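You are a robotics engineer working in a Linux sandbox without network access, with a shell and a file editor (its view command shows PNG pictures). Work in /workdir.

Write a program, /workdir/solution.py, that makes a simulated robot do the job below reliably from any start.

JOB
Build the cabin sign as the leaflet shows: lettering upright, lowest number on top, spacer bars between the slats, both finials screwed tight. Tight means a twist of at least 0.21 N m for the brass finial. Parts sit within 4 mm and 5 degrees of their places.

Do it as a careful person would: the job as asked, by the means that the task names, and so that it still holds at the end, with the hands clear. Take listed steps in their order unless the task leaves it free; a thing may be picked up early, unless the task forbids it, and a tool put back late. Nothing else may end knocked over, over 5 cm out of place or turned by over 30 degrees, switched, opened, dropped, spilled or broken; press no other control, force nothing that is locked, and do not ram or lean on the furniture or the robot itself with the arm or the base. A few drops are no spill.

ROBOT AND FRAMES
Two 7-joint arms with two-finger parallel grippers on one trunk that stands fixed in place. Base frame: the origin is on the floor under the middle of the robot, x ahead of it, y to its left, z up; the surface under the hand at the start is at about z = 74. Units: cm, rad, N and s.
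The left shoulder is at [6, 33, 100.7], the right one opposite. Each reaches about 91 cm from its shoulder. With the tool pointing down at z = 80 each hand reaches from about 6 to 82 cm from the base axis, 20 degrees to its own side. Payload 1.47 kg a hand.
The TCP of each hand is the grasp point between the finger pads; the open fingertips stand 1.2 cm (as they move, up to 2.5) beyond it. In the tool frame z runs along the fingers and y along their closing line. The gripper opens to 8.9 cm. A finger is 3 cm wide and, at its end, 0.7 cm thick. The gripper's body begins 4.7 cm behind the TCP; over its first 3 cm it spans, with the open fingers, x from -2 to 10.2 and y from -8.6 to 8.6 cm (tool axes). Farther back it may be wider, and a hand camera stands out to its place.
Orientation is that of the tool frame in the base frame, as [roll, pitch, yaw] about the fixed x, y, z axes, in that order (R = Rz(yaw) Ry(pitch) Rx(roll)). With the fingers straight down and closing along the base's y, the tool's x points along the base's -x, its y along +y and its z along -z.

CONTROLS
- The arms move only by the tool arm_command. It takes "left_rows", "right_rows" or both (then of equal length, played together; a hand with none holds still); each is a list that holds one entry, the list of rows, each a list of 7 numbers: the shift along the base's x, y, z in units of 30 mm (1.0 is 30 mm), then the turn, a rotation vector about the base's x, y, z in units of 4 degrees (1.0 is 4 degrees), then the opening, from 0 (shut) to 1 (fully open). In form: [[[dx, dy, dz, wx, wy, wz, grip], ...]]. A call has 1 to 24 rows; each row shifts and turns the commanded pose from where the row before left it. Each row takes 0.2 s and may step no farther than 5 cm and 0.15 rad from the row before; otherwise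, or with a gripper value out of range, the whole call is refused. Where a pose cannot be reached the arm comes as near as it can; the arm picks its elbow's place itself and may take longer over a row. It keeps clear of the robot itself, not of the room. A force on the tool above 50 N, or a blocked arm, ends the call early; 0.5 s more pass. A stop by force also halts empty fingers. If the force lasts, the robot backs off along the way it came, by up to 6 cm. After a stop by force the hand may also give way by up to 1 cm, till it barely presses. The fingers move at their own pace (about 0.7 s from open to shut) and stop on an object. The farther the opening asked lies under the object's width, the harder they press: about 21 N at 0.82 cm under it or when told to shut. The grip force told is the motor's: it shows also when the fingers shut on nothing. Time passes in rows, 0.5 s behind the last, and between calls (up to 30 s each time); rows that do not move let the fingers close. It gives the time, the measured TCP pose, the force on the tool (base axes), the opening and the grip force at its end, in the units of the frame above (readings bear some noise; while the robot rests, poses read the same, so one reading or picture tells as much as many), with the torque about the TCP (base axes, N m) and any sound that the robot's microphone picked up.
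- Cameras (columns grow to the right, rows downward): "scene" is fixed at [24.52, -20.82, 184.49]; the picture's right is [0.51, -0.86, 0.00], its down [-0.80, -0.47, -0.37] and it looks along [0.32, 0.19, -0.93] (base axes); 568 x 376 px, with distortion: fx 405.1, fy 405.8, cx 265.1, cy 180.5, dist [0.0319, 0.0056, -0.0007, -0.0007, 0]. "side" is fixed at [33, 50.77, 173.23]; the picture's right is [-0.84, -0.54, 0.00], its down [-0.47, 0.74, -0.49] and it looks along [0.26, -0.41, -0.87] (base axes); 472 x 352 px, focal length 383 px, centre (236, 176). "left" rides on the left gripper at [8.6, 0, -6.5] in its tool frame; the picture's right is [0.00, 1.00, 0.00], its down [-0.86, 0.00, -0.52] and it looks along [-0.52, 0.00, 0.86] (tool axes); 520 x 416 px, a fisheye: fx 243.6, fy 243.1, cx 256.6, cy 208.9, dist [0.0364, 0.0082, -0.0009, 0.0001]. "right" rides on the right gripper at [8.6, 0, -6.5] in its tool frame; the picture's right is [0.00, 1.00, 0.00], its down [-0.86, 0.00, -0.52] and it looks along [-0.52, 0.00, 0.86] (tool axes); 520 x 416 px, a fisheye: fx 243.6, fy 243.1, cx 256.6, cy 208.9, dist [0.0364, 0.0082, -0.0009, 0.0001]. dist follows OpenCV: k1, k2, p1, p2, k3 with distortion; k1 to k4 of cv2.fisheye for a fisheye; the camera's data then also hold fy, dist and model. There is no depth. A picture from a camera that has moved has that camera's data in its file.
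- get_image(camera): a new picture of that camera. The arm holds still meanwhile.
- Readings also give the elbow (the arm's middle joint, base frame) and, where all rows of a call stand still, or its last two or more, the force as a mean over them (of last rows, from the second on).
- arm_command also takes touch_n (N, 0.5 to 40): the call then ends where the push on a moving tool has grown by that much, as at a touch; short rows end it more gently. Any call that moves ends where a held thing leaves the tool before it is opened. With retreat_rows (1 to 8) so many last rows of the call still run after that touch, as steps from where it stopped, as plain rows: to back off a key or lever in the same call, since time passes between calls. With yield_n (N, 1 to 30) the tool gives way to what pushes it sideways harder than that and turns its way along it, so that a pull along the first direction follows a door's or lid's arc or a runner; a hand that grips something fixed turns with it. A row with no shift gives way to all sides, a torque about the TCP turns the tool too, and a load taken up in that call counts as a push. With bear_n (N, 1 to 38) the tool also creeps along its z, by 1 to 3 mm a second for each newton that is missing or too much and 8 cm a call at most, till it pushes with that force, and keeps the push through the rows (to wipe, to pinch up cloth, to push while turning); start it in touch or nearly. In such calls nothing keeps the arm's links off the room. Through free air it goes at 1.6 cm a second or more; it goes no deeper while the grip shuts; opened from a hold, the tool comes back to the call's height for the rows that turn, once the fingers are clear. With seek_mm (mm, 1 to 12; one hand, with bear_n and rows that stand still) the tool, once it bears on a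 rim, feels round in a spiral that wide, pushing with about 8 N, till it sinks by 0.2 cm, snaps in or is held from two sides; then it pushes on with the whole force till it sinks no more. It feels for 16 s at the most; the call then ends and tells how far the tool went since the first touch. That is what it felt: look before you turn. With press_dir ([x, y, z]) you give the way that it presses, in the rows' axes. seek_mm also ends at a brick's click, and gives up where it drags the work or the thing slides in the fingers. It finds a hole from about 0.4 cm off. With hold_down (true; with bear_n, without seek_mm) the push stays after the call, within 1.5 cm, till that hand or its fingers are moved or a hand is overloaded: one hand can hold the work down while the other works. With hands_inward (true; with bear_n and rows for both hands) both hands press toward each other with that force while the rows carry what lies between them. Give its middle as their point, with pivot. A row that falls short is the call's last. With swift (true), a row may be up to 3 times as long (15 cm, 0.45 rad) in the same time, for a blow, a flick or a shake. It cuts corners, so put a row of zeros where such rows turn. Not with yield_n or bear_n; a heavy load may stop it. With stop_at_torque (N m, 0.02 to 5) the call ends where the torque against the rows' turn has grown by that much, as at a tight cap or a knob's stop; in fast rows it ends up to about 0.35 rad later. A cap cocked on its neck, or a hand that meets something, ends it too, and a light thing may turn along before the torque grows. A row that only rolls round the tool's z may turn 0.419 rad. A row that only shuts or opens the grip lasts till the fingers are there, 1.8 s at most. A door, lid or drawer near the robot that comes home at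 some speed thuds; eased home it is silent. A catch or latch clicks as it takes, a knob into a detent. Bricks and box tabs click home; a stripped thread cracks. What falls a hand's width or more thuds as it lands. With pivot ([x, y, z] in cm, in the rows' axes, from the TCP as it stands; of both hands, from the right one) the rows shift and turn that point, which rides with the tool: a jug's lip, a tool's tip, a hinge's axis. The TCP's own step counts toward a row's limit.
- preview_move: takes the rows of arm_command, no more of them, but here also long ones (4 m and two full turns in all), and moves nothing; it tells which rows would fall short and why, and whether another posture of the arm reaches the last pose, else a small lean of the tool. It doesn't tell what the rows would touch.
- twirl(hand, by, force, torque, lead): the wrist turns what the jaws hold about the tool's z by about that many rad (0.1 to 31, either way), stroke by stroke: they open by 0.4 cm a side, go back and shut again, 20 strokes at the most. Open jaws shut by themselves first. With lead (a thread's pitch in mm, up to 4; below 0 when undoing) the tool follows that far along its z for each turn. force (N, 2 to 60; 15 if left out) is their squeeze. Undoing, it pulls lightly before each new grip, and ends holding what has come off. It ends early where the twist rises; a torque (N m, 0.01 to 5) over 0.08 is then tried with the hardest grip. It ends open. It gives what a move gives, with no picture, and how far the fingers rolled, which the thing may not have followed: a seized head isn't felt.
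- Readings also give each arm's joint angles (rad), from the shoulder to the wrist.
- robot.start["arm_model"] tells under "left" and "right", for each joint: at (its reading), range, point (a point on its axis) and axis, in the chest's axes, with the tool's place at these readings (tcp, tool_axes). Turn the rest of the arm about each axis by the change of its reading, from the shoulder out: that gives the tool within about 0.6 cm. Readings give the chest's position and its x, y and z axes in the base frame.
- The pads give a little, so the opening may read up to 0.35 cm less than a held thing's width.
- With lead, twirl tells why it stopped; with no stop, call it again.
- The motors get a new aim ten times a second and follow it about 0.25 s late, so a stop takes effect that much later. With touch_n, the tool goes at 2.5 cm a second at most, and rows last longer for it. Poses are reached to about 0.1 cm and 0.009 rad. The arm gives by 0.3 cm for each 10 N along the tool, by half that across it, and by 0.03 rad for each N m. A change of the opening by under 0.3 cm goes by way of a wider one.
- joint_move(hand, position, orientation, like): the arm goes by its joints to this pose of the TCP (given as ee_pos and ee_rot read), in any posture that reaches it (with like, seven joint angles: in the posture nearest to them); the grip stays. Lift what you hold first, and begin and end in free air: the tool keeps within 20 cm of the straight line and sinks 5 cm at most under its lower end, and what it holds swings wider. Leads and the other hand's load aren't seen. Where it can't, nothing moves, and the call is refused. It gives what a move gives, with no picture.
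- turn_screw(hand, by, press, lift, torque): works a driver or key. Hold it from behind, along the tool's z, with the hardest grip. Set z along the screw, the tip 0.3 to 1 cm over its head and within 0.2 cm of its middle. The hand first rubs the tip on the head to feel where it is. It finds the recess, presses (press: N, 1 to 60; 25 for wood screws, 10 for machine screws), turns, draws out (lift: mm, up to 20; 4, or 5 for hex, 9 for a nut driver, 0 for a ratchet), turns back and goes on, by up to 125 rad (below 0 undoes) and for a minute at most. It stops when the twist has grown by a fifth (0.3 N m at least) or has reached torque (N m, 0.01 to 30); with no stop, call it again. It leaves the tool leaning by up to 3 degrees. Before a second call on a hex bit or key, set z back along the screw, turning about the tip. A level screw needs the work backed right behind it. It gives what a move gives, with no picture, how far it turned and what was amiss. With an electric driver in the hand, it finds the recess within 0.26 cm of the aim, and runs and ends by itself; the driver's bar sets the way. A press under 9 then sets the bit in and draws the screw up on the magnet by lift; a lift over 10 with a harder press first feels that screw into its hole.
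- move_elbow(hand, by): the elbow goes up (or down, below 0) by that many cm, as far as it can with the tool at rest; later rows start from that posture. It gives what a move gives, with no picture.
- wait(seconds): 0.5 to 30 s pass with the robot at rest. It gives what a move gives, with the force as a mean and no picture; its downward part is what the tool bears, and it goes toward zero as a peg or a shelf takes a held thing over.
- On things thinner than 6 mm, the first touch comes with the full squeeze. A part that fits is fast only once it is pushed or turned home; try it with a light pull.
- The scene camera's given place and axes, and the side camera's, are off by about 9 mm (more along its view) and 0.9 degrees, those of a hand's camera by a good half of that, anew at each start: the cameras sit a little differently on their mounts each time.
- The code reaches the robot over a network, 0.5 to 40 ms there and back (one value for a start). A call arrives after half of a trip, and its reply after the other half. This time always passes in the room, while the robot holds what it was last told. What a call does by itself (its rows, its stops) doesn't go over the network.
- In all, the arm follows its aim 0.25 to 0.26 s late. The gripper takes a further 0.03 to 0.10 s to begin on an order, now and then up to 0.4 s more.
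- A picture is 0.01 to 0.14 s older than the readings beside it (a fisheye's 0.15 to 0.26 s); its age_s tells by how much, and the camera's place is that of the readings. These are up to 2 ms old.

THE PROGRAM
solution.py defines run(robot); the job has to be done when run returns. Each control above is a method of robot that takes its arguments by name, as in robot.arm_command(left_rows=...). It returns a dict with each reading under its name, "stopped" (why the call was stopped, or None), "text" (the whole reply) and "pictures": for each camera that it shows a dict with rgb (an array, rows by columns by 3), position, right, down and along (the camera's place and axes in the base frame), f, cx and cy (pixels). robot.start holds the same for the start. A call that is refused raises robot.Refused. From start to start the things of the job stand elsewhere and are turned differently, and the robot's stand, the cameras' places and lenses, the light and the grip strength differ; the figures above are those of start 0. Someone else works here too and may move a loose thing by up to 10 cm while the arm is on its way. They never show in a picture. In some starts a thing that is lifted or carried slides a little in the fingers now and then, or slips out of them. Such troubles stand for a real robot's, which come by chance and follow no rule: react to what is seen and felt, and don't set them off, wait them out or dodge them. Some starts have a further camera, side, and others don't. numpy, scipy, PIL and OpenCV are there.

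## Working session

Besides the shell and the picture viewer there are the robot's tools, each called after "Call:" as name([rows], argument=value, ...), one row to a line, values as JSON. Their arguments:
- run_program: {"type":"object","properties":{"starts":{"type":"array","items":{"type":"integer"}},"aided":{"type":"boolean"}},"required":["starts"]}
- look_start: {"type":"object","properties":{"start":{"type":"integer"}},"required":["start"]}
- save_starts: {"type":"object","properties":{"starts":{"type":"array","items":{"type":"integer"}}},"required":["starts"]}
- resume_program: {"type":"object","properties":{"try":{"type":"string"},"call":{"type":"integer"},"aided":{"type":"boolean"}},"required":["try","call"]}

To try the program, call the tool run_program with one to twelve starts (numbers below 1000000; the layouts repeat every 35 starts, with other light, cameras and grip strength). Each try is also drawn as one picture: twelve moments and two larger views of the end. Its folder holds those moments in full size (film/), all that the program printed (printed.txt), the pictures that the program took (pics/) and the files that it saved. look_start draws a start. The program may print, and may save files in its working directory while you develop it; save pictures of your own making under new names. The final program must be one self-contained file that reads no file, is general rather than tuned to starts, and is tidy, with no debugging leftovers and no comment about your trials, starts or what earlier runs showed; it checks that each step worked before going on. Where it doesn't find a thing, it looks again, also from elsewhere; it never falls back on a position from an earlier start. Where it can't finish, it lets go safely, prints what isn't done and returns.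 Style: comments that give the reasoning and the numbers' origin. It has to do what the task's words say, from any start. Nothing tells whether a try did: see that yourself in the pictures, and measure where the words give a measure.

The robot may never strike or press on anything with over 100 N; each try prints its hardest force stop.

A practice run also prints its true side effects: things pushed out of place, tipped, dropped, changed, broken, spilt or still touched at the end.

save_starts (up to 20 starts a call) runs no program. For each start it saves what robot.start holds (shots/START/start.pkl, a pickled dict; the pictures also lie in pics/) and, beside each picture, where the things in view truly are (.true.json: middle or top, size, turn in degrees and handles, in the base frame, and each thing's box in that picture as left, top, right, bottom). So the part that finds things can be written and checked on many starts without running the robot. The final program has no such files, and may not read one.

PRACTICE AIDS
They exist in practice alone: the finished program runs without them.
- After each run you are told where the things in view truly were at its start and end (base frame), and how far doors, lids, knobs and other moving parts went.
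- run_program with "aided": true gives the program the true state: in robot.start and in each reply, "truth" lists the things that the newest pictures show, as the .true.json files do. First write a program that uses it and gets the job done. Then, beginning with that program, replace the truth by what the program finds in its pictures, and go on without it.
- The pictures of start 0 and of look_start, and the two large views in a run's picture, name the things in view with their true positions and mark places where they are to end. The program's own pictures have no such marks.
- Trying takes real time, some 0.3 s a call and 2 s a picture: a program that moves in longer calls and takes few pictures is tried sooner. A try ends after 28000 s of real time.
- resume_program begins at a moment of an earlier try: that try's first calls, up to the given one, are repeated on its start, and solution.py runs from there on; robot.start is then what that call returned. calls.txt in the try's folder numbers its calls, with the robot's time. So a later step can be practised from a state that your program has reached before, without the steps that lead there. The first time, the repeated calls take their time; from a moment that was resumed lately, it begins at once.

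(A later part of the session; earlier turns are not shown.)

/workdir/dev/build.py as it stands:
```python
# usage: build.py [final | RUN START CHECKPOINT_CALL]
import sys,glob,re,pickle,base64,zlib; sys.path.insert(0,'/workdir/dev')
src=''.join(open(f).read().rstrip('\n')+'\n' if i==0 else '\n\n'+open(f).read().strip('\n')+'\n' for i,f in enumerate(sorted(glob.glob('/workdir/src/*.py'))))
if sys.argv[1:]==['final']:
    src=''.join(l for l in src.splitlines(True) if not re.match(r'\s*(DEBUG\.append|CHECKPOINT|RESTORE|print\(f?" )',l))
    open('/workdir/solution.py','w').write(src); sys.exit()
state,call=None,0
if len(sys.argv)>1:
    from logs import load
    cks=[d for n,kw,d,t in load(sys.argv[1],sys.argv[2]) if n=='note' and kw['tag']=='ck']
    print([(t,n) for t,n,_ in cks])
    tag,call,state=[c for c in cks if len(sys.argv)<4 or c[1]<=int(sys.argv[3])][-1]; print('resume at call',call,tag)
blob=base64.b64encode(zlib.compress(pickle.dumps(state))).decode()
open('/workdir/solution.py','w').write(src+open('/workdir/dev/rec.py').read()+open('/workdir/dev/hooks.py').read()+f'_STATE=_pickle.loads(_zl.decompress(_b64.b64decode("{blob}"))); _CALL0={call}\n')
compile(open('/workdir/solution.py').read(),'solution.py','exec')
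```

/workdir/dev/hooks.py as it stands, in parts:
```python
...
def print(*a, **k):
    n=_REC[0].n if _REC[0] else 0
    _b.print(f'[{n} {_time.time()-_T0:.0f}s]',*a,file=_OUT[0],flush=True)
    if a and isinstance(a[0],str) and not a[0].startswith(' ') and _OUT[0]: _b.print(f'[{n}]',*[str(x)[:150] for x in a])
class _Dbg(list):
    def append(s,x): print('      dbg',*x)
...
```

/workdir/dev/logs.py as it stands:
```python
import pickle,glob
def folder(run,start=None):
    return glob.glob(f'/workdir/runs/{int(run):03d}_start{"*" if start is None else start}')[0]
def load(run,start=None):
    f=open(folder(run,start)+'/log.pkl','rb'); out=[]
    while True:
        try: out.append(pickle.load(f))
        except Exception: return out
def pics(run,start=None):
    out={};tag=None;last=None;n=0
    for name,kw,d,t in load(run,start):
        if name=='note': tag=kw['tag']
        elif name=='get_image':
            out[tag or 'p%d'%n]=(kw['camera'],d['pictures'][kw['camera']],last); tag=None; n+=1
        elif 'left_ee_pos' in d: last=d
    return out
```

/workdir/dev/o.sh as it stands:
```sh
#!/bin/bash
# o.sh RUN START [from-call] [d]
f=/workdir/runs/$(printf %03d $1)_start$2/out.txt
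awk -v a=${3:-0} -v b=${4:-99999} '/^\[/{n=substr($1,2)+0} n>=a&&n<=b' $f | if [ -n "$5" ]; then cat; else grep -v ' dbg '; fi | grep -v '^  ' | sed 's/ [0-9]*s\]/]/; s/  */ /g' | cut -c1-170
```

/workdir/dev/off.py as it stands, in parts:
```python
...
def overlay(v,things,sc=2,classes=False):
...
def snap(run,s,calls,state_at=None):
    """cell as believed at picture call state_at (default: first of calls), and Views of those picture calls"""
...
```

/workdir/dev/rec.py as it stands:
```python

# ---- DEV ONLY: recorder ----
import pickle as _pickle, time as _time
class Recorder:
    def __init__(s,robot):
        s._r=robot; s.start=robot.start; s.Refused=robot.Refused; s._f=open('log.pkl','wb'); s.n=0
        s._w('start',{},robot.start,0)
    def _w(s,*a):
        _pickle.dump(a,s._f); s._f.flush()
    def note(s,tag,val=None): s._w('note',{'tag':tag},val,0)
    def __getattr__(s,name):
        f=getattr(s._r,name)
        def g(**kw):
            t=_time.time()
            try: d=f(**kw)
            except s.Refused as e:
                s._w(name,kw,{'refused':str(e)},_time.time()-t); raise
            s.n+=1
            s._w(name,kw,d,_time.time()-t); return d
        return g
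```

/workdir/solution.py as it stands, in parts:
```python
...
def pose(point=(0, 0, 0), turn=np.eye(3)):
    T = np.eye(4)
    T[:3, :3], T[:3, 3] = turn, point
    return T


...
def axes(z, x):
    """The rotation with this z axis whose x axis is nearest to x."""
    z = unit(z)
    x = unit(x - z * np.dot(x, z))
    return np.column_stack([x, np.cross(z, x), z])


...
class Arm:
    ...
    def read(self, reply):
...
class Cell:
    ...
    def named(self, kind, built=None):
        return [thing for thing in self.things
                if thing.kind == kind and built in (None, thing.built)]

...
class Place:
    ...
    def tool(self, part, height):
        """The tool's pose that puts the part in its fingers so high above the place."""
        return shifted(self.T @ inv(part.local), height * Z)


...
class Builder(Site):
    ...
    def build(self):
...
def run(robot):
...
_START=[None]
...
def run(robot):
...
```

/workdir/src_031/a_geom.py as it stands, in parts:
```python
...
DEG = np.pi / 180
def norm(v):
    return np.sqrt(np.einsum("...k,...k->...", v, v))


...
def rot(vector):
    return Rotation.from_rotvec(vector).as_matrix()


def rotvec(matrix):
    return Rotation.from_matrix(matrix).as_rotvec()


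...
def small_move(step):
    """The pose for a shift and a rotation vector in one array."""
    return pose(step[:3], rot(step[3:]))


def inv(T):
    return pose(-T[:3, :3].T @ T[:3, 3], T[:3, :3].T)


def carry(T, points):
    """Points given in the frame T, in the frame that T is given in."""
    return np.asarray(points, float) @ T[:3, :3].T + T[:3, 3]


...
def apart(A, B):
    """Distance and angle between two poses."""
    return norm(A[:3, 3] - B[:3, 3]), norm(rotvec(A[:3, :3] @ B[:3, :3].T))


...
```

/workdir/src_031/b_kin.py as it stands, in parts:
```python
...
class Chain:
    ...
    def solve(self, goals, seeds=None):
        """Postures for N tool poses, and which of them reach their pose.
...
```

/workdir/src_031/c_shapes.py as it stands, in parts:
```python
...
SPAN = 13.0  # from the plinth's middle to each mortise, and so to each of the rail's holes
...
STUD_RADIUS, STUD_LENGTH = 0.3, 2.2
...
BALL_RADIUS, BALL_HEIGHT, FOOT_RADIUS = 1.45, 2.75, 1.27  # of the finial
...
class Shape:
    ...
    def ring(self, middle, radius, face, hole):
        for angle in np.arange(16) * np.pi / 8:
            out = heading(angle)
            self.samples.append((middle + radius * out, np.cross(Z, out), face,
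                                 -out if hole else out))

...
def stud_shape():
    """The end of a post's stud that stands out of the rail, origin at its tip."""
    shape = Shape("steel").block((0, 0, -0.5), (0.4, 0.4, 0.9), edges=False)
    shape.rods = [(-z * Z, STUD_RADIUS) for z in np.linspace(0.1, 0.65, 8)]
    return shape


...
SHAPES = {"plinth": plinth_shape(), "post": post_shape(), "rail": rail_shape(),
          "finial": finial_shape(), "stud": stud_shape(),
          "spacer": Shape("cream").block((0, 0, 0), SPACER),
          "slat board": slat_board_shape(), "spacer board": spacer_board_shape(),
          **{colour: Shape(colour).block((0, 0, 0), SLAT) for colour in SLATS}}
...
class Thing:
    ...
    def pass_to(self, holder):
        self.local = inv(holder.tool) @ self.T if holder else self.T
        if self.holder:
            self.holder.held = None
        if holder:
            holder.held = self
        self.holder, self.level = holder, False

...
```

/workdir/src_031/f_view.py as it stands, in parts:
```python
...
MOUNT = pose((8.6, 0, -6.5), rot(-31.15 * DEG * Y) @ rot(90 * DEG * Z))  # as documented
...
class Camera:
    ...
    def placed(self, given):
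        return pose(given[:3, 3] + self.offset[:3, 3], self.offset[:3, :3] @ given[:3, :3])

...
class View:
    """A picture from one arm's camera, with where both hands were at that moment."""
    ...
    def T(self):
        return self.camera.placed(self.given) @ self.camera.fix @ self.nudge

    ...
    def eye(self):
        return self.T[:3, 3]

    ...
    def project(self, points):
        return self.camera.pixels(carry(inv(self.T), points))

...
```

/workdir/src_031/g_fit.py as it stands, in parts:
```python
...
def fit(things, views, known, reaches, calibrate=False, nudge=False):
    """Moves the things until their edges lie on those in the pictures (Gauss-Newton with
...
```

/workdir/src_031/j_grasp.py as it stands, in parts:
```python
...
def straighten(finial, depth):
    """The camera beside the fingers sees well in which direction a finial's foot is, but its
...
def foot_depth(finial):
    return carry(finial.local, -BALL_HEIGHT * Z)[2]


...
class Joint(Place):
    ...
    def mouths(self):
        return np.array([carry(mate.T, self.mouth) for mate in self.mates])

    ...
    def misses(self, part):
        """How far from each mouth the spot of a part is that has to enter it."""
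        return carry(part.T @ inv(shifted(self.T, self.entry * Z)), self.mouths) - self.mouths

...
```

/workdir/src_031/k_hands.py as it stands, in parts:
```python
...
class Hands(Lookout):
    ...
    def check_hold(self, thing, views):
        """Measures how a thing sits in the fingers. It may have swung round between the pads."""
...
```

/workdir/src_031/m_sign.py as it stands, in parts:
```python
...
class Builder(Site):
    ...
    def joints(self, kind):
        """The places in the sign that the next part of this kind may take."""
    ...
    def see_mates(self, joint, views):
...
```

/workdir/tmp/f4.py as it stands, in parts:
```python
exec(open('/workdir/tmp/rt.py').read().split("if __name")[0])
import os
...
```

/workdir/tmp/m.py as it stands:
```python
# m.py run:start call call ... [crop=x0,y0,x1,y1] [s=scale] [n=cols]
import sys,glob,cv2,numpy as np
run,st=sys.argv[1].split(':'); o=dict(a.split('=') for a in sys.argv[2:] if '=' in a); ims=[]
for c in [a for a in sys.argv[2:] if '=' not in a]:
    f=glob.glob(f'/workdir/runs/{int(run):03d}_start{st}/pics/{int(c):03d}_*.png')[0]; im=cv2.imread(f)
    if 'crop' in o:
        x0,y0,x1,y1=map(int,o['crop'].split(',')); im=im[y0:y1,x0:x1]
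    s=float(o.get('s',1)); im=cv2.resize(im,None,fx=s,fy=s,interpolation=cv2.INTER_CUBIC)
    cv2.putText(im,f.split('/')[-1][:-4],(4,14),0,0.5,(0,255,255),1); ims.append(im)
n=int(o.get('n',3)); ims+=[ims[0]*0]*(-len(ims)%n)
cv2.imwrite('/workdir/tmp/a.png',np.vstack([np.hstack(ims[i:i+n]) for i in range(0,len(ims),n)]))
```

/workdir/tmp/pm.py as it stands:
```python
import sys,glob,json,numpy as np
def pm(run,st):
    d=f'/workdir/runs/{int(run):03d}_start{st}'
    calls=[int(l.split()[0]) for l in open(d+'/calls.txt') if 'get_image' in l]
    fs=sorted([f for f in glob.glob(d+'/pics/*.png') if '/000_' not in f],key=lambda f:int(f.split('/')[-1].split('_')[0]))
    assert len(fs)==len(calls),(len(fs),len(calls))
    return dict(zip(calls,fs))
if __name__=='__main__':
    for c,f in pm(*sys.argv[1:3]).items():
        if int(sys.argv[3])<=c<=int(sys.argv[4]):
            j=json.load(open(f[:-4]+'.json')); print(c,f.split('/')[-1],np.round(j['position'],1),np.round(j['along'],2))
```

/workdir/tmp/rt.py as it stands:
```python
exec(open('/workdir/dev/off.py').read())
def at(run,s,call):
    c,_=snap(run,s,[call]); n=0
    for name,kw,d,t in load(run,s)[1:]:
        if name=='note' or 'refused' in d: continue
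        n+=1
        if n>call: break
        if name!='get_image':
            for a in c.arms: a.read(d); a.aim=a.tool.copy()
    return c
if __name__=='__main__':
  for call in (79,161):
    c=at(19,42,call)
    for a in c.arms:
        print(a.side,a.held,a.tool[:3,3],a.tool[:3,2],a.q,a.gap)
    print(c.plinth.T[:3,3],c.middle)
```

```bash
cd /workdir && cat > dev/build2.py <<'EOF'
# usage: build2.py START SIDE CALL : dev build that resumes a recorder-less try with the second finial in the hand
import sys,subprocess
st,side,call=sys.argv[1:4]
subprocess.run(['python','/workdir/dev/build.py','32',st],check=True,stdout=subprocess.DEVNULL)
open('/workdir/solution.py','a').write(f'''
_CALL0={call}
_R=RESTORE
def RESTORE(c):
    _R(c)
    for a in c.arms:
        a.read(_START[0]); a.aim=a.tool.copy(); a.grip=0.0 if a.side=="{side}" else 1.0
    f=c.named("finial",built=False)[0]; a=c.{side}
    f.holder=a; a.held=f; f.level=False; f.local=pose(1.1*Z,axes(-Z,X))
''')
EOF
python dev/build2.py 1056 right 696 && tail -n 9 solution.py | cut -c1-100
```

```text
_CALL0=696
_R=RESTORE
def RESTORE(c):
    _R(c)
    for a in c.arms:
        a.read(_START[0]); a.aim=a.tool.copy(); a.grip=0.0 if a.side=="right" else 1.0
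    f=c.named("finial",built=False)[0]; a=c.right
    f.holder=a; a.held=f; f.level=False; f.local=pose(1.1*Z,axes(-Z,X))
```

Call:
resume_program(try="031_start1056", call=696, aided=true)

```text
start 1056: the program ran to its end; ended at 1675 s after 123 calls; force stops 0; side effects: none; picture: runs/033_start1056/film.png
truly, at the start (base frame, cm): sign plinth middle [63.4, 8.1, 75.8], turned 73.0 degrees; grooved post middle [42.5, -4.9, 85.3], turned -86.0 degrees; grooved post middle [79.3, -25.0, 75.7], turned -165.0 degrees; blue name slat middle [52.3, -25.0, 76.6], turned -180.0 degrees; spacer bar middle [52.3, 45.5, 76.2], turned -180.0 degrees; red name slat middle [52.3, -15.8, 76.6], turned -180.0 degrees; spacer bar middle [52.3, 41.9, 76.2], turned -180.0 degrees; black name slat middle [52.3, -29.6, 76.6], turned -180.0 degrees; spacer bar middle [52.3, 38.3, 76.2], turned -180.0 degrees; green name slat middle [52.3, -20.4, 76.6], turned -180.0 degrees; top rail middle [42.3, 16.6, 75.5], turned -102.0 degrees; brass finial middle [68.1, 45.4, 76.9], turned 73.0 degrees; brass finial middle [68.8, 38.3, 76.9], turned 90.0 degrees; spacer board middle [55.8, 38.3, 74.8], turned -90.0 degrees; slat board middle [55.8, -22.7, 75.5], turned -90.0 degrees
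truly, at the end (base frame, cm): sign plinth middle [60.8, 5.4, 75.8], turned 65.0 degrees; grooved post middle [66.2, 17.2, 86.7], turned -118.0 degrees; grooved post middle [55.4, -6.4, 86.7], turned 62.0 degrees; blue name slat middle [60.9, 5.5, 79.4], turned -114.0 degrees; spacer bar middle [60.9, 5.5, 91.4], turned 66.0 degrees; red name slat middle [60.8, 5.5, 84.2], turned -114.0 degrees; spacer bar middle [60.8, 5.4, 86.6], turned 66.0 degrees; black name slat middle [60.8, 5.5, 89.0], turned -114.0 degrees; spacer bar middle [60.9, 5.5, 81.8], turned -114.0 degrees; green name slat middle [60.9, 5.5, 93.8], turned -114.0 degrees; top rail middle [60.9, 5.5, 96.4], turned -115.0 degrees; brass finial middle [66.2, 17.2, 99.1], turned -131.0 degrees; brass finial middle [55.4, -6.3, 99.1], turned -168.0 degrees; green plaque middle [27.1, -65.0, 95.7], turned -180.0 degrees; lacquer spray can middle [-7.0, -62.0, 103.8], turned -180.0 degrees
[744] the finial has been moved to a free spot
[768] the finial did not go in; trying again
[775] the finial did not go in; trying again
[782] the finial did not go in; trying again
[792] the finial did not go in; trying again
[813] the finial is tightened to 0.33 N m
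[816] the sign is built
[818] end; cpu 46 s, wall 1583 s
```

```bash
cd /workdir && dev/o.sh 33 1056 690 815 | cut -c1-130; python - <<'EOF'
import sys; sys.path.insert(0,'/workdir/dev')
from logs import load
n=696
for name,kw,d,t in load(33,1056):
    if name in('note',) or 'refused' in d: continue
    n+=name!='start'
    if name=='get_image' and kw['camera']=='right' and n<810:
        print(n,d.get('right_ee_pos'),[(x.get('name','')[:7],x.get('middle'),x.get('size') if 'finial' in str(x) else '') for x in d.get('truth',[]) if ('finial' in str(x) or 'post' in str(x)) and x['middle'][1]<10])
EOF
```

```text
[696] == checkpoint finial
[697] the finial has slipped out of the fingers
[711] review finial [58.46 18.99 75.1 ] False lost
[711] == checkpoint finial
[721] no hand can take the finial to its place
[744] the finial has been moved to a free spot
[744] == checkpoint finial
[761] off [-0.56 0.17 2.18] turn [-0.11 -0.08 -0.08] hold [ 0.01 -0.14 1.19] mouths [55.95 -6.68]
[765] off [-0.37 0.04 2.36] turn [-0.1 -0.06 -0.07] hold [ 0.01 -0.16 1.19] mouths [56.32 -6.72]
[766] at 0.3 [-0.03 0.04 0.3 ]
[768] entered [-0.01 0.06 -0.2 ] [-0.1 -1.2 1.5]
[768] the finial did not go in; trying again
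[772] off [-0.01 0.09 2.49] turn [ 0.39 -0.26 0.51] hold [ 0.19 -0.16 1. ] mouths [56.34 -6.71]
[773] at 0.3 [ 0. -0.07 0.32]
[775] entered [ 0.01 -0.07 0.31] [-1.1 0.2 0.5]
[775] the finial did not go in; trying again
[779] off [ 0.11 -0.14 2.49] turn [-0.04 -0.06 0.05] hold [-0.03 -0.18 1.3 ] mouths [56.18 -6.68]
[780] at 0.3 [ 0.16 -0.08 0.28]
[782] entered [ 0.14 0.12 -0.03] [-0.8 0.1 0.9]
[782] the finial did not go in; trying again
[789] off [ 0.35 -0.1 2.4 ] turn [-0.04 -0.03 0.03] hold [-0.13 -0.12 1.27] mouths [55.94 -6.6 ]
[790] at 0.3 [-0.08 0.11 0.29]
[792] entered [ 0.02 0.1 -0.03] [-0.6 0.4 0.1]
[792] the finial did not go in; trying again
[796] off [-0.01 -0.07 2.47] turn [0.07 0.04 0.01] hold [-0.08 -0.14 1.25] mouths [55.88 -6.58]
[797] at 0.3 [0.01 0.23 0.29]
[799] entered [ 0.12 0.21 -0.36] [-1.5 0.1 0.7]
[803] pull 0.81 [ 0.13 -0.02 -4.08]
[808] plumb [0.76 0.01 0.54] [0.03 0.13 1.04] [3.9 3.2 0. ]
[809] twirl None 15.708 None [-0.07 0.06 0.87]
[810] twirl None 15.708 None [-0. -0.01 0.66]
[811] twirl the twist at the wrist rose to the torque asked for 1.693 None [ 0.03 -0.02 0.63]
[813] the finial is tightened to 0.33 N mTraceback (most recent call last):
  File "<stdin>", line 8, in <module>
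KeyError: 'middle'
```

```bash
cd /workdir && cat dev/off.py | head -70; python - <<'EOF'
import sys; sys.path.insert(0,'/workdir/dev')
from logs import load
n=696
for name,kw,d,t in load(33,1056):
    if name in('note',) or 'refused' in d: continue
    n+=name!='start'
    if name=='get_image' and kw['camera']=='right' and 755<n<810:
        tr=[x for x in d.get('truth',[]) if ('finial' in str(x) or 'post' in str(x))]
        if n==761: print(tr[:3])
EOF
```

```text
# offline helpers: rebuild Views from a log
import sys,glob,time,pickle; sys.path.insert(0,'/workdir/dev')
for f in sorted(glob.glob('/workdir/src/*.py')): exec(compile(open(f).read(),f,'exec'))
from logs import *; from mont import *
from PIL import Image
np.set_printoptions(precision=2,suppress=True,linewidth=200)
DEBUG=[]
import os
if os.path.exists('/workdir/tmp/a.png'): os.remove('/workdir/tmp/a.png')
KIND={'sign plinth':'plinth','top rail':'rail','spacer bar':'spacer','brass finial':'finial','slat board':'slat board','spacer board':'spacer board','grooved post':'post'}
def kind_of(t): return KIND.get(t['name'],t['name'].split()[0] if 'name slat' in t['name'] else None)
def replay(run,s=None,only=None):
    L=load(run,s)
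    class R: start=L[0][2]
    cell=Cell(R); views=[]; truth={}; n=0
    for name,kw,d,t in L:
        if name=='note' or 'refused' in d: continue
        for th in d.get('truth',[]): truth[(th['name'],tuple(th['centre']))]=th
        if name=='get_image':
            if kw['camera'] in('left','right'):
                if only is None or n in only: views.append(View(getattr(cell,kw['camera']),d['pictures'][kw['camera']]))
                n+=1
        else:
            for a in cell.arms: a.read(d)
    return cell,views,[t for t in truth.values() if kind_of(t)]
def centre(th):
    return carry(th.T,[0,0,{'finial':2.1-BALL_HEIGHT,'slat board':1.1,'spacer board':.4}.get(th.kind,0)])
def overlay(v,things,sc=2,classes=False):
    im=v.image.clip(0,255).astype(np.uint8)
    if classes:
        cols=dict(table=(120,120,120),wood=(255,120,0),board=(110,50,20),pine=(255,220,120),cream=(255,255,255),brass=(255,255,0),red=(255,0,0),green=(0,255,0),blue=(60,60,255),black=(160,0,160))
        im=sum(v.chance[k][...,None]*np.array(c) for k,c in cols.items()).astype(np.uint8)
    m=cv2.resize(v.free,v.camera.size)<60; im[m]=im[m]*.7+np.array([0,40,60])
    im=cv2.resize(im,None,fx=sc,fy=sc,interpolation=cv2.INTER_CUBIC)
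    for t in things:
        tr=Trace(v,t,[o for o in things if o is not t])
        for u,r in zip(tr.uv,tr.rim): cv2.circle(im,tuple(np.round(((u+.5)*sc-.5)*16).astype(int).tolist()),12,(0,255,0) if r else (0,255,255),-1,cv2.LINE_AA,4)
    return Image.fromarray(im)
def snap(run,s,calls,state_at=None):
    """cell as believed at picture call state_at (default: first of calls), and Views of those picture calls"""
    L=load(run,s)
    class R: start=L[0][2]
    cell=Builder(R); views=[]; n=0; truth={}
    notes={d[0]:d for name,kw,d,t in L if name=='note' and kw['tag']=='look'}
    calls=[max(k for k in notes if k<=c) for c in calls]
    _,things,fixes,bias=notes[max(k for k in notes if k<=state_at) if state_at else min(calls)]
    for a,f,b in zip(cell.arms,fixes,bias): a.camera.fix,a.camera.offset,a.sightings=(f[0],f[1],list(f[2])) if len(f)==3 else (np.array(f),np.eye(4),[]); a.bias=np.array(b)
    for name,kw,d,t in L[1:]:
        if name=='note':
            if kw['tag']=='state': n=d[1]
            continue
        if 'refused' in d: continue
        n+=1
        if n>max(calls): break
        if name=='get_image':
            if n in calls:
                views.append(View(getattr(cell,kw['camera']),d['pictures'][kw['camera']])); views[-1].n=n; views[-1].truth=d.get('truth')
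        else:
            for a in cell.arms: a.read(d)
    for kind,T,h,level,sure,built in things:
        t=Thing(kind,np.array(T)); t.level,t.sure,t.built=level,sure,built
        if h: t.holder=getattr(cell,h); t.holder.held=t
        cell.things.append(t)
    if things: cell.furnish(cell.named('slat board')[0].T,cell.named('spacer board')[0].T); cell.unseen=[]
    return cell,views
[{'name': 'grooved post', 'centre': [66.2, 17.3, 86.7], 'size': [3.4, 3.4, 22.6], 'yaw': -116.0, 'tilt': 0, 'foot_top_z': [75.4, 98.0]}, {'name': 'grooved post', 'centre': [55.8, -6.5, 86.8], 'size': [3.4, 3.4, 22.6], 'yaw': 65.0, 'tilt': 2, 'foot_top_z': [75.4, 98.1]}, {'name': 'brass finial', 'centre': [66.2, 17.3, 99.1], 'size': [2.9, 2.9, 4.2], 'yaw': -129.0, 'tilt': 0, 'foot_top_z': [97.0, 101.2]}]
```

```bash
cd /workdir && export OMP_NUM_THREADS=1 && python - <<'EOF'
import sys; sys.path.insert(0,'/workdir/dev')
from logs import load
n=696
for name,kw,d,t in load(33,1056):
    if name in('note',) or 'refused' in d: continue
    n+=name!='start'
    if 'right_ee_pos' in d: ee=d['right_ee_pos']
    if name=='get_image' and kw['camera']=='right' and 755<n<820:
        tr=[x for x in d.get('truth',[]) if ('finial' in str(x) or 'post' in str(x)) and x['centre'][1]<10]
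        print(n,ee,[(x['centre'],x['tilt'],x['foot_top_z']) for x in tr])
    elif 764<n<803 and name=='arm_command': print('     ',n,ee,d['right_contact_force'],str(d['stopped'])[:30])
EOF
```

```text
761 [55.43, -6.32, 104.07] [([55.8, -6.5, 86.8], 2, [75.4, 98.1]), ([55.4, -6.4, 102.2], 5, [100.0, 104.5])]
765 [55.99, -6.48, 104.27] [([55.8, -6.5, 86.8], 2, [75.4, 98.1]), ([56.0, -6.6, 102.4], 5, [100.1, 104.7])]
      766 [56.34, -6.45, 102.21] [0.2, -0.1, -1.2] None
      768 [56.37, -6.43, 101.71] [-0.1, -1.2, 1.5] stopped in row 9 (right hand):
      769 [56.28, -6.51, 102.19] [-1.1, -0.2, -0.3] None
      770 [56.57, -6.48, 104.18] [-0.7, -0.7, -1.0] None
772 [56.57, -6.48, 104.18] [([55.8, -6.5, 86.8], 2, [75.4, 98.1]), ([56.5, -6.6, 102.3], 5, [100.1, 104.6])]
      773 [56.55, -6.63, 102.01] [0.9, 0.4, 1.8] None
      775 [56.57, -6.63, 102.0] [-1.1, 0.2, 0.5] stopped in row 5 (right hand):
      776 [56.54, -6.69, 102.42] [-0.5, -0.1, -0.6] None
      777 [56.32, -6.56, 104.51] [-0.3, 0.7, -0.7] None
779 [56.32, -6.56, 104.51] [([55.7, -6.5, 86.7], 2, [75.4, 98.1]), ([56.3, -6.7, 102.7], 5, [100.4, 105.0])]
      780 [56.36, -6.49, 102.3] [-0.2, 0.1, -1.1] None
      782 [56.35, -6.3, 101.99] [-0.8, 0.1, 0.9] stopped in row 8 (right hand):
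      783 [56.3, -6.33, 102.44] [0.1, 0.4, -0.5] None
      784 [56.2, -6.48, 104.43] [-0.4, 0.2, -0.7] None
789 [56.2, -6.49, 104.42] [([55.7, -6.5, 86.7], 2, [75.4, 98.1]), ([56.2, -6.6, 102.6], 5, [100.3, 104.8])]
      790 [55.77, -6.26, 102.32] [0.6, 0.3, -0.5] None
      792 [55.87, -6.27, 102.0] [-0.6, 0.4, 0.1] stopped in row 7 (right hand):
      793 [55.76, -6.24, 102.47] [0.3, 0.5, -0.6] None
      794 [55.84, -6.44, 104.42] [-0.2, -0.7, -1.6] None
796 [55.84, -6.44, 104.42] [([55.6, -6.5, 86.7], 1, [75.4, 98.1]), ([55.8, -6.5, 102.6], 5, [100.3, 104.8])]
      797 [55.86, -6.14, 102.24] [1.0, 0.2, -0.3] None
      799 [55.96, -6.18, 101.6] [-1.5, 0.1, 0.7] stopped in row 10 (right hand)
      800 [55.99, -6.23, 101.6] [-0.8, 0.6, 3.1] None
      801 [55.91, -6.41, 101.5] [-0.3, 0.2, 2.2] None
      802 [55.87, -6.37, 101.52] [0.3, -0.7, -4.5] None
816 [55.32, -6.37, 107.25] [([55.4, -6.4, 86.7], 0, [75.4, 98.0]), ([55.4, -6.3, 99.1], 0, [97.0, 101.2])]
```

```bash
cd /workdir && export OMP_NUM_THREADS=1 && cat > tmp/perr.py <<'EOF'
import sys,numpy as np; sys.path.insert(0,'/workdir/dev')
from logs import load
np.set_printoptions(precision=2,suppress=True,linewidth=200)
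rows=[]
for run,s in((32,1056),(32,1071),(32,1057),(30,81)):
    pos={};aim={}
    for name,kw,d,t in load(run,s):
        if name=='note' or 'refused' in d or 'left_ee_pos' not in d: continue
        for side in('left','right'):
            p=np.array(d[side+'_ee_pos'])
            if name=='joint_move' and kw['hand']==side: aim[side]=np.array(kw['position']); rows.append(('joint',0,np.zeros(3),p-aim[side]))
            elif name=='arm_command' and side+'_rows' in kw and aim.get(side) is not None:
                R=np.array(kw[side+'_rows'][0]); mv=R[:,:3].sum(0)*3
                if d['stopped'] or 'bear_n' in kw: aim[side]=None
                else:
                    e0=pos[side]-aim[side]; aim[side]=aim[side]+mv
                    rest=len(R)>1 and not R[-1,:6].any()
                    rows.append(('touch' if 'touch_n' in kw else 'rest' if rest else 'plain',np.linalg.norm(mv),e0,p-aim[side]))
            elif name=='twirl': aim[side]=None
            pos[side]=p
for k in('joint','plain','rest','touch'):
    for lo,hi in((-1,1e-6),(1e-6,.15),(.15,.5),(.5,1.5),(1.5,4),(4,99)):
        r=[x for x in rows if x[0]==k and lo<x[1]<=hi]
        if len(r)>3:
            a=np.array([x[2] for x in r]);b=np.array([x[3] for x in r])
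            print(k,lo,hi,len(r),'before',a.std(0),'after',b.std(0),'change',(b-a).std(0))
EOF
python tmp/perr.py
```

```text
joint -1 1e-06 528 before [0. 0. 0.] after [0.04 0.05 0.04] change [0.04 0.05 0.04]
plain -1 1e-06 189 before [0.05 0.05 0.07] after [0.04 0.04 0.04] change [0.03 0.03 0.07]
plain 4 99 17 before [0.04 0.06 0.05] after [0.08 0.12 0.09] change [0.08 0.11 0.12]
rest 1e-06 0.15 70 before [0.03 0.03 0.03] after [0.04 0.04 0.04] change [0.04 0.04 0.04]
rest 0.15 0.5 82 before [0.05 0.06 0.05] after [0.06 0.06 0.05] change [0.04 0.06 0.05]
rest 0.5 1.5 5 before [0.07 0.03 0.09] after [0.07 0.06 0.06] change [0.06 0.05 0.1 ]
rest 1.5 4 47 before [0.04 0.05 0.04] after [0.06 0.07 0.07] change [0.07 0.07 0.07]
rest 4 99 5 before [0.   0.02 0.02] after [0.09 0.05 0.05] change [0.09 0.04 0.04]
touch 0.15 0.5 4 before [0.04 0.06 0.03] after [0.03 0.04 0.07] change [0.02 0.06 0.06]
touch 0.5 1.5 67 before [0.06 0.06 0.06] after [0.05 0.05 0.1 ] change [0.06 0.06 0.09]
touch 1.5 4 9 before [0.02 0.04 0.05] after [0.05 0.06 0.06] change [0.05 0.07 0.07]
touch 4 99 131 before [0.05 0.05 0.05] after [0.07 0.07 0.07] change [0.08 0.07 0.09]
```

```bash
cd /workdir && export OMP_NUM_THREADS=1; cat > tmp/fin.py <<'EOF'
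exec(open('/workdir/tmp/rt.py').read().split("if __name")[0])
import json; sys.path.insert(0,'/workdir/tmp')
from pm import pm
import builtins
def picture(f):
    j=json.load(open(f[:-4]+'.json')); j['rgb']=np.array(Image.open(f).convert('RGB')); return j
def scene(st,side,call0):
    c=at(32,st,call0); a=getattr(c,side)
    for x in c.arms:
        if x.held: x.held.pass_to(None)
        x.gap=2.84 if x is a else 8.9
    f=c.named('finial',built=False)[0]; f.holder=a; a.held=f; f.level=False; f.local=pose(1.1*Z,axes(-Z,X))
    return c,a,f
def pair(c,P,call):
    ks=sorted(P); i=ks.index(call); i-= 'right' in P[call]
    pics=[picture(P[ks[i]]),picture(P[ks[i+1]])]
    for arm,j in zip(c.arms,pics):
        G=pose(j['position'],rot(rotvec(np.column_stack([j['right'],j['down'],j['along']]))))
        rows=np.vstack([*arm.sightings,0.2*np.eye(3,8,3)])
        mount=small_move(np.linalg.lstsq(rows[:,:6],rows[:,6:],rcond=None)[0][:3].T.ravel())
        arm.tool=arm.camera.placed(G)@inv(mount@MOUNT); arm.q=arm.chain.solve(arm.tool)[0][0]; arm.locate=lambda g:None
    return [View(arm,j) for arm,j in zip(c.arms,pics)]
def crop(v,things,pt,r=45,sc=4):
    u=v.project(pt[None])[0]; im=overlay(v,things,sc); return im.crop([int(sc*x) for x in(u[0]-r,u[1]-r,u[0]+r,u[1]+r)])
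if __name__=='__main__':
    st,side,call0=int(sys.argv[1]),sys.argv[2],int(sys.argv[3]); c,a,f=scene(st,side,call0); P=pm(31,st); ims=[]
    for call in map(int,sys.argv[4:]):
        views=pair(c,P,call); joint=min(c.joints('finial'),key=lambda j:apart(j.T,f.T)); depth=3.9
        c.check_hold(f,views); c.see_mates(joint,views); s0=joint.mouths[0].copy()
        fit([f,*joint.mates],views,c.things,(3,2,1.5),nudge=True)
        ims+=[crop(v,[f,*joint.mates,*c.named('rail')],joint.mouths[0]+1.8*Z) for v in views]
        print(call,'stud',s0[:2],joint.mouths[0,:2],'foot',carry(f.local,-BALL_HEIGHT*Z),'tilt',f.local[:2,2]/DEG,'miss',joint.misses(f)[0],end=' ')
        straighten(f,depth); print(joint.misses(f)[0],'nudge',*[v.nudge[:2,3] for v in views])
    W=ims[0].size[0]; out=Image.new('RGB',(W*min(len(ims)//2,4),2*W))
    for k,im in enumerate(ims[:8]): out.paste(im,(W*(k//2),W*(k%2)))
    out.save('/workdir/tmp/a.png')
EOF
python tmp/fin.py 1056 right 491 706 729 766 879 713 720 736 743 773 789 812 865 917 976 1119
```

```text
706 stud [55.56 -6.43] [55.59 -6.42] foot [0.02 0.02 3.86] tilt [0.03 0.42] miss [0.04 0.1  2.51] [0.07 0.09 2.47] nudge [-0.   -0.03] [-0.   -0.03]
729 stud [55.41 -6.41] [55.43 -6.42] foot [-0.04  0.04  3.85] tilt [0.29 0.13] miss [0.11 0.06 2.5 ] [0.16 0.05 2.45] nudge [-0.01  0.  ] [-0.  0.]
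766 stud [55.41 -6.43] [55.45 -6.41] foot [-0.02  0.09  3.94] tilt [-0.44 -0.72] miss [-0.05  0.08  2.58] [-0.08  0.09  2.62] nudge [-0. -0.] [-0. -0.]
879 stud [55.21 -6.48] [55.19 -6.46] foot [-0.08  0.17  3.95] tilt [ 0.5  -2.13] miss [-0.16 -0.15  2.63] [-0.2  -0.14  2.68] nudge [-0.  0.] [0.   0.01]
713 stud [55.48 -6.41] [55.57 -6.4 ] foot [0.   0.01 3.87] tilt [-0.43  0.83] miss [-0.12 -0.04  2.4 ] [-0.09 -0.05  2.37] nudge [-0.   -0.01] [-0.   -0.02]
720 stud [55.53 -6.46] [55.59 -6.46] foot [-0.01  0.02  3.86] tilt [0.23 0.4 ] miss [-0.06  0.3   2.43] [-0.02  0.29  2.38] nudge [-0.01 -0.01] [-0.   -0.01]
736 stud [55.39 -6.43] [55.44 -6.43] foot [-0.    0.05  3.84] tilt [ 0.17 -0.12] miss [-0.1   0.    2.57] [-0.06 -0.01  2.51] nudge [-0.01 -0.01] [-0. -0.]
743 stud [55.38 -6.44] [55.39 -6.48] foot [-0.02  0.07  3.86] tilt [ 0.17 -0.42] miss [0.14 0.14 2.57] [0.17 0.13 2.53] nudge [-0.01 -0.01] [ 0. -0.]
773 stud [55.41 -6.41] [55.42 -6.41] foot [-0.03  0.09  3.94] tilt [-0.29 -0.68] miss [-0.06  0.15  2.38] [-0.1   0.16  2.43] nudge [ 0. -0.] [ 0. -0.]
789 stud [55.41 -6.51] [55.44 -6.52] foot [0.02 0.11 3.93] tilt [-0.68 -0.89] miss [-0.06  0.19  2.59] [-0.08  0.2   2.62] nudge [-0. -0.] [-0. -0.]
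812 stud [55.31 -6.48] [55.32 -6.49] foot [0.09 0.11 3.89] tilt [-1.38 -1.12] miss [-0.21  0.06  2.63] [-0.21  0.06  2.62] nudge [-0.   -0.01] [ 0.   -0.01]
865 stud [55.17 -6.43] [55.14 -6.42] foot [-0.08  0.16  3.95] tilt [ 0.48 -1.91] miss [ 0.05 -0.06  2.44] [ 0.01 -0.05  2.49] nudge [-0.    0.01] [0.   0.01]
917 stud [55.55 -6.52] [55.56 -6.51] foot [-0.01  0.14  3.89] tilt [ 0.93 -1.8 ] miss [-0.06 -0.02  2.6 ] [-0.05 -0.02  2.59] nudge [-0.01 -0.  ] [-0. -0.]
976 stud [55.57 -6.55] [55.57 -6.56] foot [-0.09  0.22  3.98] tilt [ 0.23 -2.83] miss [-0.02  0.04  2.44] [-0.08  0.06  2.51] nudge [ 0.01 -0.  ] [0.01 0.  ]
1119 stud [55.24 -6.49] [55.2  -6.46] foot [-0.08  0.17  3.95] tilt [ 0.6  -2.12] miss [-0.19  0.12  2.57] [-0.23  0.13  2.62] nudge [-0.  0.] [0. 0.]
```

View /workdir/tmp/a.png

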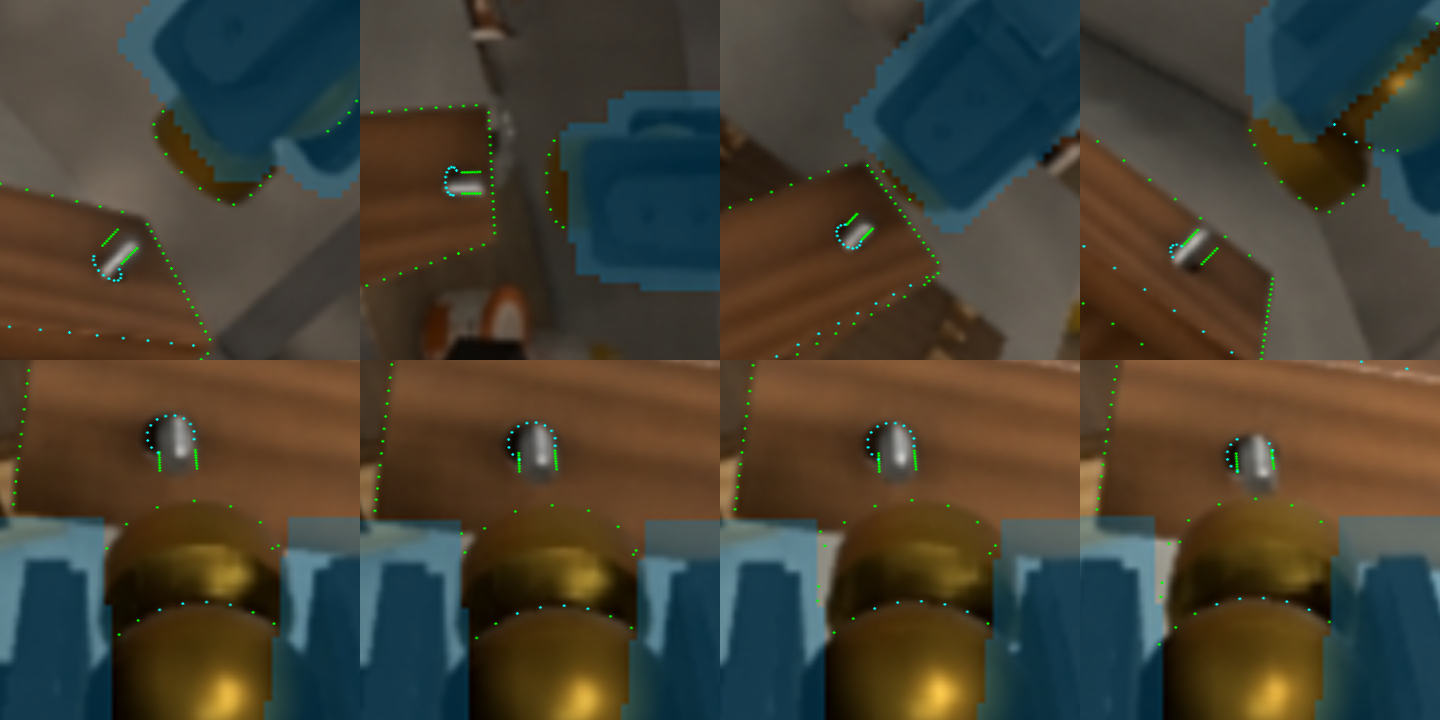

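```bash
cd /workdir && export OMP_NUM_THREADS=1 && cat > tmp/ent.py <<'EOF'
import sys,re,glob,os,pickle,numpy as np; sys.path.insert(0,'/workdir/dev')
from logs import load
from scipy.spatial.transform import Rotation as R
def vecs(l): return [np.array(x.split(),float) for x in re.findall(r'\[([-\d. e+]+)\]',l)]
out=[]
for f in sorted(glob.glob('/workdir/runs/02[678]*/out.txt')+glob.glob('/workdir/runs/03[02]*/out.txt')):
    run,s=map(int,re.search(r'(\d+)_start(\d+)',f).groups()); txt=open(f).read()
    if 'checkpoint finial' not in txt: continue
    L=[None]+[(n,kw,{k:v for k,v in d.items() if k!='pictures'}) for n,kw,d,t in load(run,s) if n not in('note','start') and 'refused' not in d]
    nth=0;att=0
    for l in txt[txt.index('checkpoint finial'):].splitlines()[1:]:
        if not l.startswith('['): continue
        n=int(l[1:].split()[0]); body=l.split('] ',1)[1].strip()
        if body.startswith('off'): off=vecs(body); noff=n
        if body.startswith('at 0.3'): at=vecs(body)[0]
        if body.startswith('entered'):
            name,kw,d=L[n]; side='left' if 'left_rows' in kw else 'right'
            out.append(dict(run=run,s=s,n=n,noff=noff,nth=nth,att=att,side=side,at=at,ent=vecs(body)[0],R=R.from_euler('xyz',d[side+'_ee_rot']).as_matrix(),hold=off[2],F=d[side+'_contact_force'],M=d[side+'_moment'],z=d[side+'_ee_pos'][2],ok=False,tried=False)); att+=1
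        if body.startswith('pull'): out[-1]['tried']=True
        if body.startswith('plumb') and out: out[-1]['ok']=True
        if 'is tightened' in body: nth+=1; att=0
pickle.dump(out,open('/workdir/tmp/ent.pkl','wb'))
EOF
python tmp/ent.py; python - <<'EOF'
import pickle,numpy as np
np.set_printoptions(precision=2,suppress=True,linewidth=200)
o=pickle.load(open('/workdir/tmp/ent.pkl','rb')); print(len(o))
for nth in(0,1):
  for side in('left','right'):
    a=[x for x in o if x['nth']==nth and x['side']==side]; f=[x for x in a if x['att']==0]
    if f: print(nth,side,'n',len(f),'first ok',np.mean([x['ok'] for x in f]).round(2),'attempts',len(a),'tried&fail',sum(x['tried'] and not x['ok'] for x in a))
h=np.array([x['ent'][2] for x in o]); print(np.histogram(h,np.arange(-.7,.41,.05))[0],'from -0.7 by .05')
f=[x for x in o if x['att']==0]
for lo,hi in((0,.05),(.05,.1),(.1,.15),(.15,.2),(.2,1)):
    a=[x['ok'] for x in f if lo<=np.hypot(*x['ent'][:2])<hi]; print(lo,len(a),np.mean(a).round(2))
for ok in(True,False):
    a=np.array([(x['ent']*[1,1,0])@x['R'] for x in f if x['ok']==ok]); print(ok,a.mean(0),a.std(0))
print('late successes (tool axes)')
for x in o:
    if x['ok'] and x['att']>=2: print(x['run'],x['s'],x['n'],x['nth'],x['side'],x['att'],((x['ent']*[1,1,0])@x['R'])[:2],x['ent'][2],x['hold'])
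EOF
```

```text
141
0 left n 47 first ok 0.77 attempts 92 tried&fail 1
1 left n 29 first ok 0.93 attempts 32 tried&fail 0
1 right n 5 first ok 1.0 attempts 5 tried&fail 0
[ 0  0  0  0  3 32 42 12  2  1  0  2  2 21 18  5  1  0  0  0  0  0] from -0.7 by .05
0 34 0.94
0.05 33 0.76
0.1 14 0.86
0.15 1 0.0
0.2 0 nan
True [-0.02 -0.    0.  ] [0.05 0.05 0.  ]
False [0.01 0.04 0.  ] [0.05 0.06 0.  ]
late successes (tool axes)
26 118 711 0 left 8 [-0.23 -0.04] -0.43 [-0.23  0.04  1.2 ]
26 62 636 0 left 3 [ 0.05 -0.04] -0.38 [-0.03  0.18  1.28]
26 68 699 0 left 3 [ 0.06 -0.04] -0.31 [-0.09  0.04  1.03]
26 77 678 0 right 4 [-0.19  0.03] -0.38 [-0.12  0.05  1.04]
26 80 602 0 right 4 [-0.1   0.01] -0.35 [-0.12  0.06  0.98]
26 86 683 0 right 2 [0.01 0.07] -0.32 [-0.13 -0.01  1.16]
27 110 550 0 left 2 [ 0.14 -0.02] -0.37 [-0.14 -0.03  1.18]
27 37 575 0 left 13 [ 0.17 -0.1 ] -0.23 [-0.42  0.    1.12]
30 36 508 1 left 2 [-0.13  0.08] -0.36 [-0.01  0.04  1.14]
30 81 570 0 left 5 [-0.2  -0.21] -0.39 [-0.05  0.06  1.03]
30 85 525 0 left 3 [ 0.   -0.14] -0.38 [-0.   -0.05  1.11]
numpy/_core/fromnumeric.py:3860: RuntimeWarning: Mean of empty slice.
  return _methods._mean(a, axis=axis, dtype=dtype,
numpy/_core/_methods.py:144: RuntimeWarning: invalid value encountered in scalar divide
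  ret = ret.dtype.type(ret / rcount)
```

```bash
cd /workdir && export OMP_NUM_THREADS=1 && cat > tmp/entc.py <<'EOF'
# cache small records of every finial attempt
exec(open('/workdir/tmp/rt.py').read().split("if __name")[0])
import logs
load=functools.lru_cache(1)(logs.load)
o=pickle.load(open('/workdir/tmp/ent.pkl','rb')); os.makedirs('/workdir/tmp/ent',exist_ok=True)
half=int(sys.argv[1]); keys=sorted({(x['run'],x['s']) for x in o})[half::2]
for i,x in enumerate(o):
    if (x['run'],x['s']) not in keys: continue
    c,views=snap(x['run'],x['s'],[x['noff']-1,x['noff']])
    arm=getattr(c,x['side']); t0=arm.tool.copy()
    L=[None]+[d for n,kw,d,t in load(x['run'],x['s']) if n not in('note','start') and 'refused' not in d]
    arm.read(L[x['n']]); t1=arm.tool.copy(); arm.read(L[x['n']-1]); t2=arm.tool.copy(); arm.tool=t0
    c.robot=None
    for a in c.arms: a.robot=None
    for v in views: v.chance={k:v.chance[k] for k in('steel','wood','brass')}
    pickle.dump((c,views,t1,t2),open(f'/workdir/tmp/ent/{i}.pkl','wb'))
EOF
(python tmp/entc.py 0 & python tmp/entc.py 1; wait); du -sh tmp/ent
cat > tmp/ente.py <<'EOF'
exec(open('/workdir/tmp/rt.py').read().split("if __name")[0])
from multiprocessing import Pool
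o=pickle.load(open('/workdir/tmp/ent.pkl','rb'))
plain=stud_shape(); ringed=stud_shape(); ringed.ring(0*Z,STUD_RADIUS,Z,hole=False)
def one(i):
    x=o[i]; c,views,t1,t2=pickle.load(open(f'/workdir/tmp/ent/{i}.pkl','rb')); arm=getattr(c,x['side']); f=arm.held; own=views[x['side']=='right']
    depth=foot_depth(f); rail=c.named('rail')[0]; res={}
    try:
        c.check_hold(f,views); SHAPES['stud']=plain
        j=min(c.joints('finial'),key=lambda j:apart(j.T,f.T)); c.see_mates(j,views)
    except Trouble: return None
    s=j.mates[0]; f0,r0,s0=f.local,rail.local,s.local
    def reset(shape):
        f.local,rail.local,s.local,s.shape=f0,r0,s0,shape
        for v in views: v.nudge=np.eye(4)
    def out(k,p=None):
        straighten(f,depth); p=s.T[:3,3] if p is None else p
        res[k]=(((carry(t1@f.local,-BALL_HEIGHT*Z)-p)*[1,1,0])@t1[:3,:3])[:2]
    def hole():
        h=carry(rail.T,[SPAN*X,-SPAN*X]); return h[norm(h-s.T[:3,3]).argmin()]
    R=(3,2,1.5)
    reset(plain); fit([f,s],views,c.things,R,nudge=True); out('A')
    reset(ringed); fit([f,s],views,c.things,R,nudge=True); out('B')
    reset(plain); fit([f,s,rail],views,c.things,R,nudge=True); out('A+rail')
    reset(ringed); fit([f,s,rail],views,c.things,R,nudge=True); out('C'); out('Chole',hole())
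    reset(ringed); fit([f,s,rail],[own],c.things,(5,)+R); out('D'); out('Dhole',hole())
    return res
r=Pool(2).map(one,range(len(o))); pickle.dump(r,open('/workdir/tmp/entr.pkl','wb'))
ok=np.array([x['ent'][2]<-0.17 for x,y in zip(o,r) if y]); r=[y for y in r if y]
for k in r[0]:
    m=np.array([y[k] for y in r]); d=norm(m); d2=norm(m-m[ok].mean(0))
    print(k,'hit mean',m[ok].mean(0),'sd',m[ok].std(0).round(3),'miss mean',m[~ok].mean(0),'AUC %.2f %.2f'%((d[ok][:,None]<d[~ok]).mean(),(d2[ok][:,None]<d2[~ok]).mean()),'hit d',np.percentile(d2[ok],[50,90,100]),'miss d',np.percentile(d2[~ok],[0,10,50]))
EOF
python tmp/ente.py
```

```text
2.1G	tmp/ent
A hit mean [-0.02 -0.01] sd [0.07 0.06] miss mean [0.06 0.04] AUC 0.72 0.73 hit d [0.06 0.13 0.26] miss d [0.02 0.04 0.13]
B hit mean [-0.08  0.  ] sd [0.08 0.06] miss mean [-0.01  0.04] AUC 0.65 0.76 hit d [0.07 0.14 0.28] miss d [0.02 0.06 0.13]
A+rail hit mean [-0.03 -0.01] sd [0.08 0.06] miss mean [0.06 0.04] AUC 0.78 0.81 hit d [0.07 0.13 0.49] miss d [0.04 0.07 0.12]
C hit mean [-0.08  0.  ] sd [0.09 0.06] miss mean [-0.01  0.04] AUC 0.68 0.78 hit d [0.07 0.15 0.55] miss d [0.03 0.07 0.15]
Chole hit mean [-0.07 -0.  ] sd [0.11 0.11] miss mean [0.01 0.06] AUC 0.67 0.71 hit d [0.12 0.21 0.65] miss d [0.02 0.07 0.2 ]
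D hit mean [-0.17 -0.01] sd [0.1  0.07] miss mean [-0.09  0.04] AUC 0.59 0.81 hit d [0.07 0.19 0.41] miss d [0.03 0.08 0.17]
Dhole hit mean [-0.07 -0.  ] sd [0.11 0.11] miss mean [-0.02  0.06] AUC 0.72 0.72 hit d [0.12 0.22 0.45] miss d [0.03 0.07 0.22]
```

```bash
cd /workdir && rm -rf tmp/ent && python tmp/pm.py 31 1056 425 500 | cut -c1-70; python tmp/m.py 31:1056 488 499 501 520 522 603 605 623 n=4 s=0.8
```

```text
429 476_left.png [ 64.8  28.2 106.7] [-0.13 -0.75 -0.65]
433 480_left.png [ 45.6 -20.9  99.7] [ 0.14  0.77 -0.62]
436 483_left.png [ 39.3  13.4 106.7] [ 0.43 -0.43 -0.79]
440 488_left.png [68.8 29.7 92. ] [-0.    0.52 -0.85]
451 499_left.png [ 62.   24.8 110.5] [ 0.26 -0.45 -0.86]
453 501_right.png [ 47.2  17.1 107.4] [ 0.8  -0.18 -0.57]
459 507_right.png [ 37.9   5.3 106.8] [ 0.34  0.   -0.94]
463 512_right.png [ 78.9 -26.   90.9] [-0.63  0.73 -0.24]
466 515_right.png [ 72.5   1.1 112. ] [-0.51 -0.01 -0.86]
471 520_left.png [ 62.   24.9 110.5] [ 0.26 -0.45 -0.86]
473 522_right.png [ 51.7   4.9 107.4] [ 0.5   0.65 -0.57]
480 529_right.png [ 39.2  -2.5 106.8] [ 0.72  0.26 -0.64]
484 533_right.png [ 79.  -26.   90.9] [-0.66  0.63 -0.41]
487 536_right.png [ 72.4   1.2 112. ] [-0.51 -0.01 -0.86]
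492 542_left.png [ 62.   24.8 110.5] [ 0.26 -0.45 -0.86]
494 544_right.png [ 51.1  11.7 112.1] [ 0.54  0.2  -0.82]
500 550_right.png [ 37.9   5.4 106.8] [ 0.34  0.   -0.94]
```

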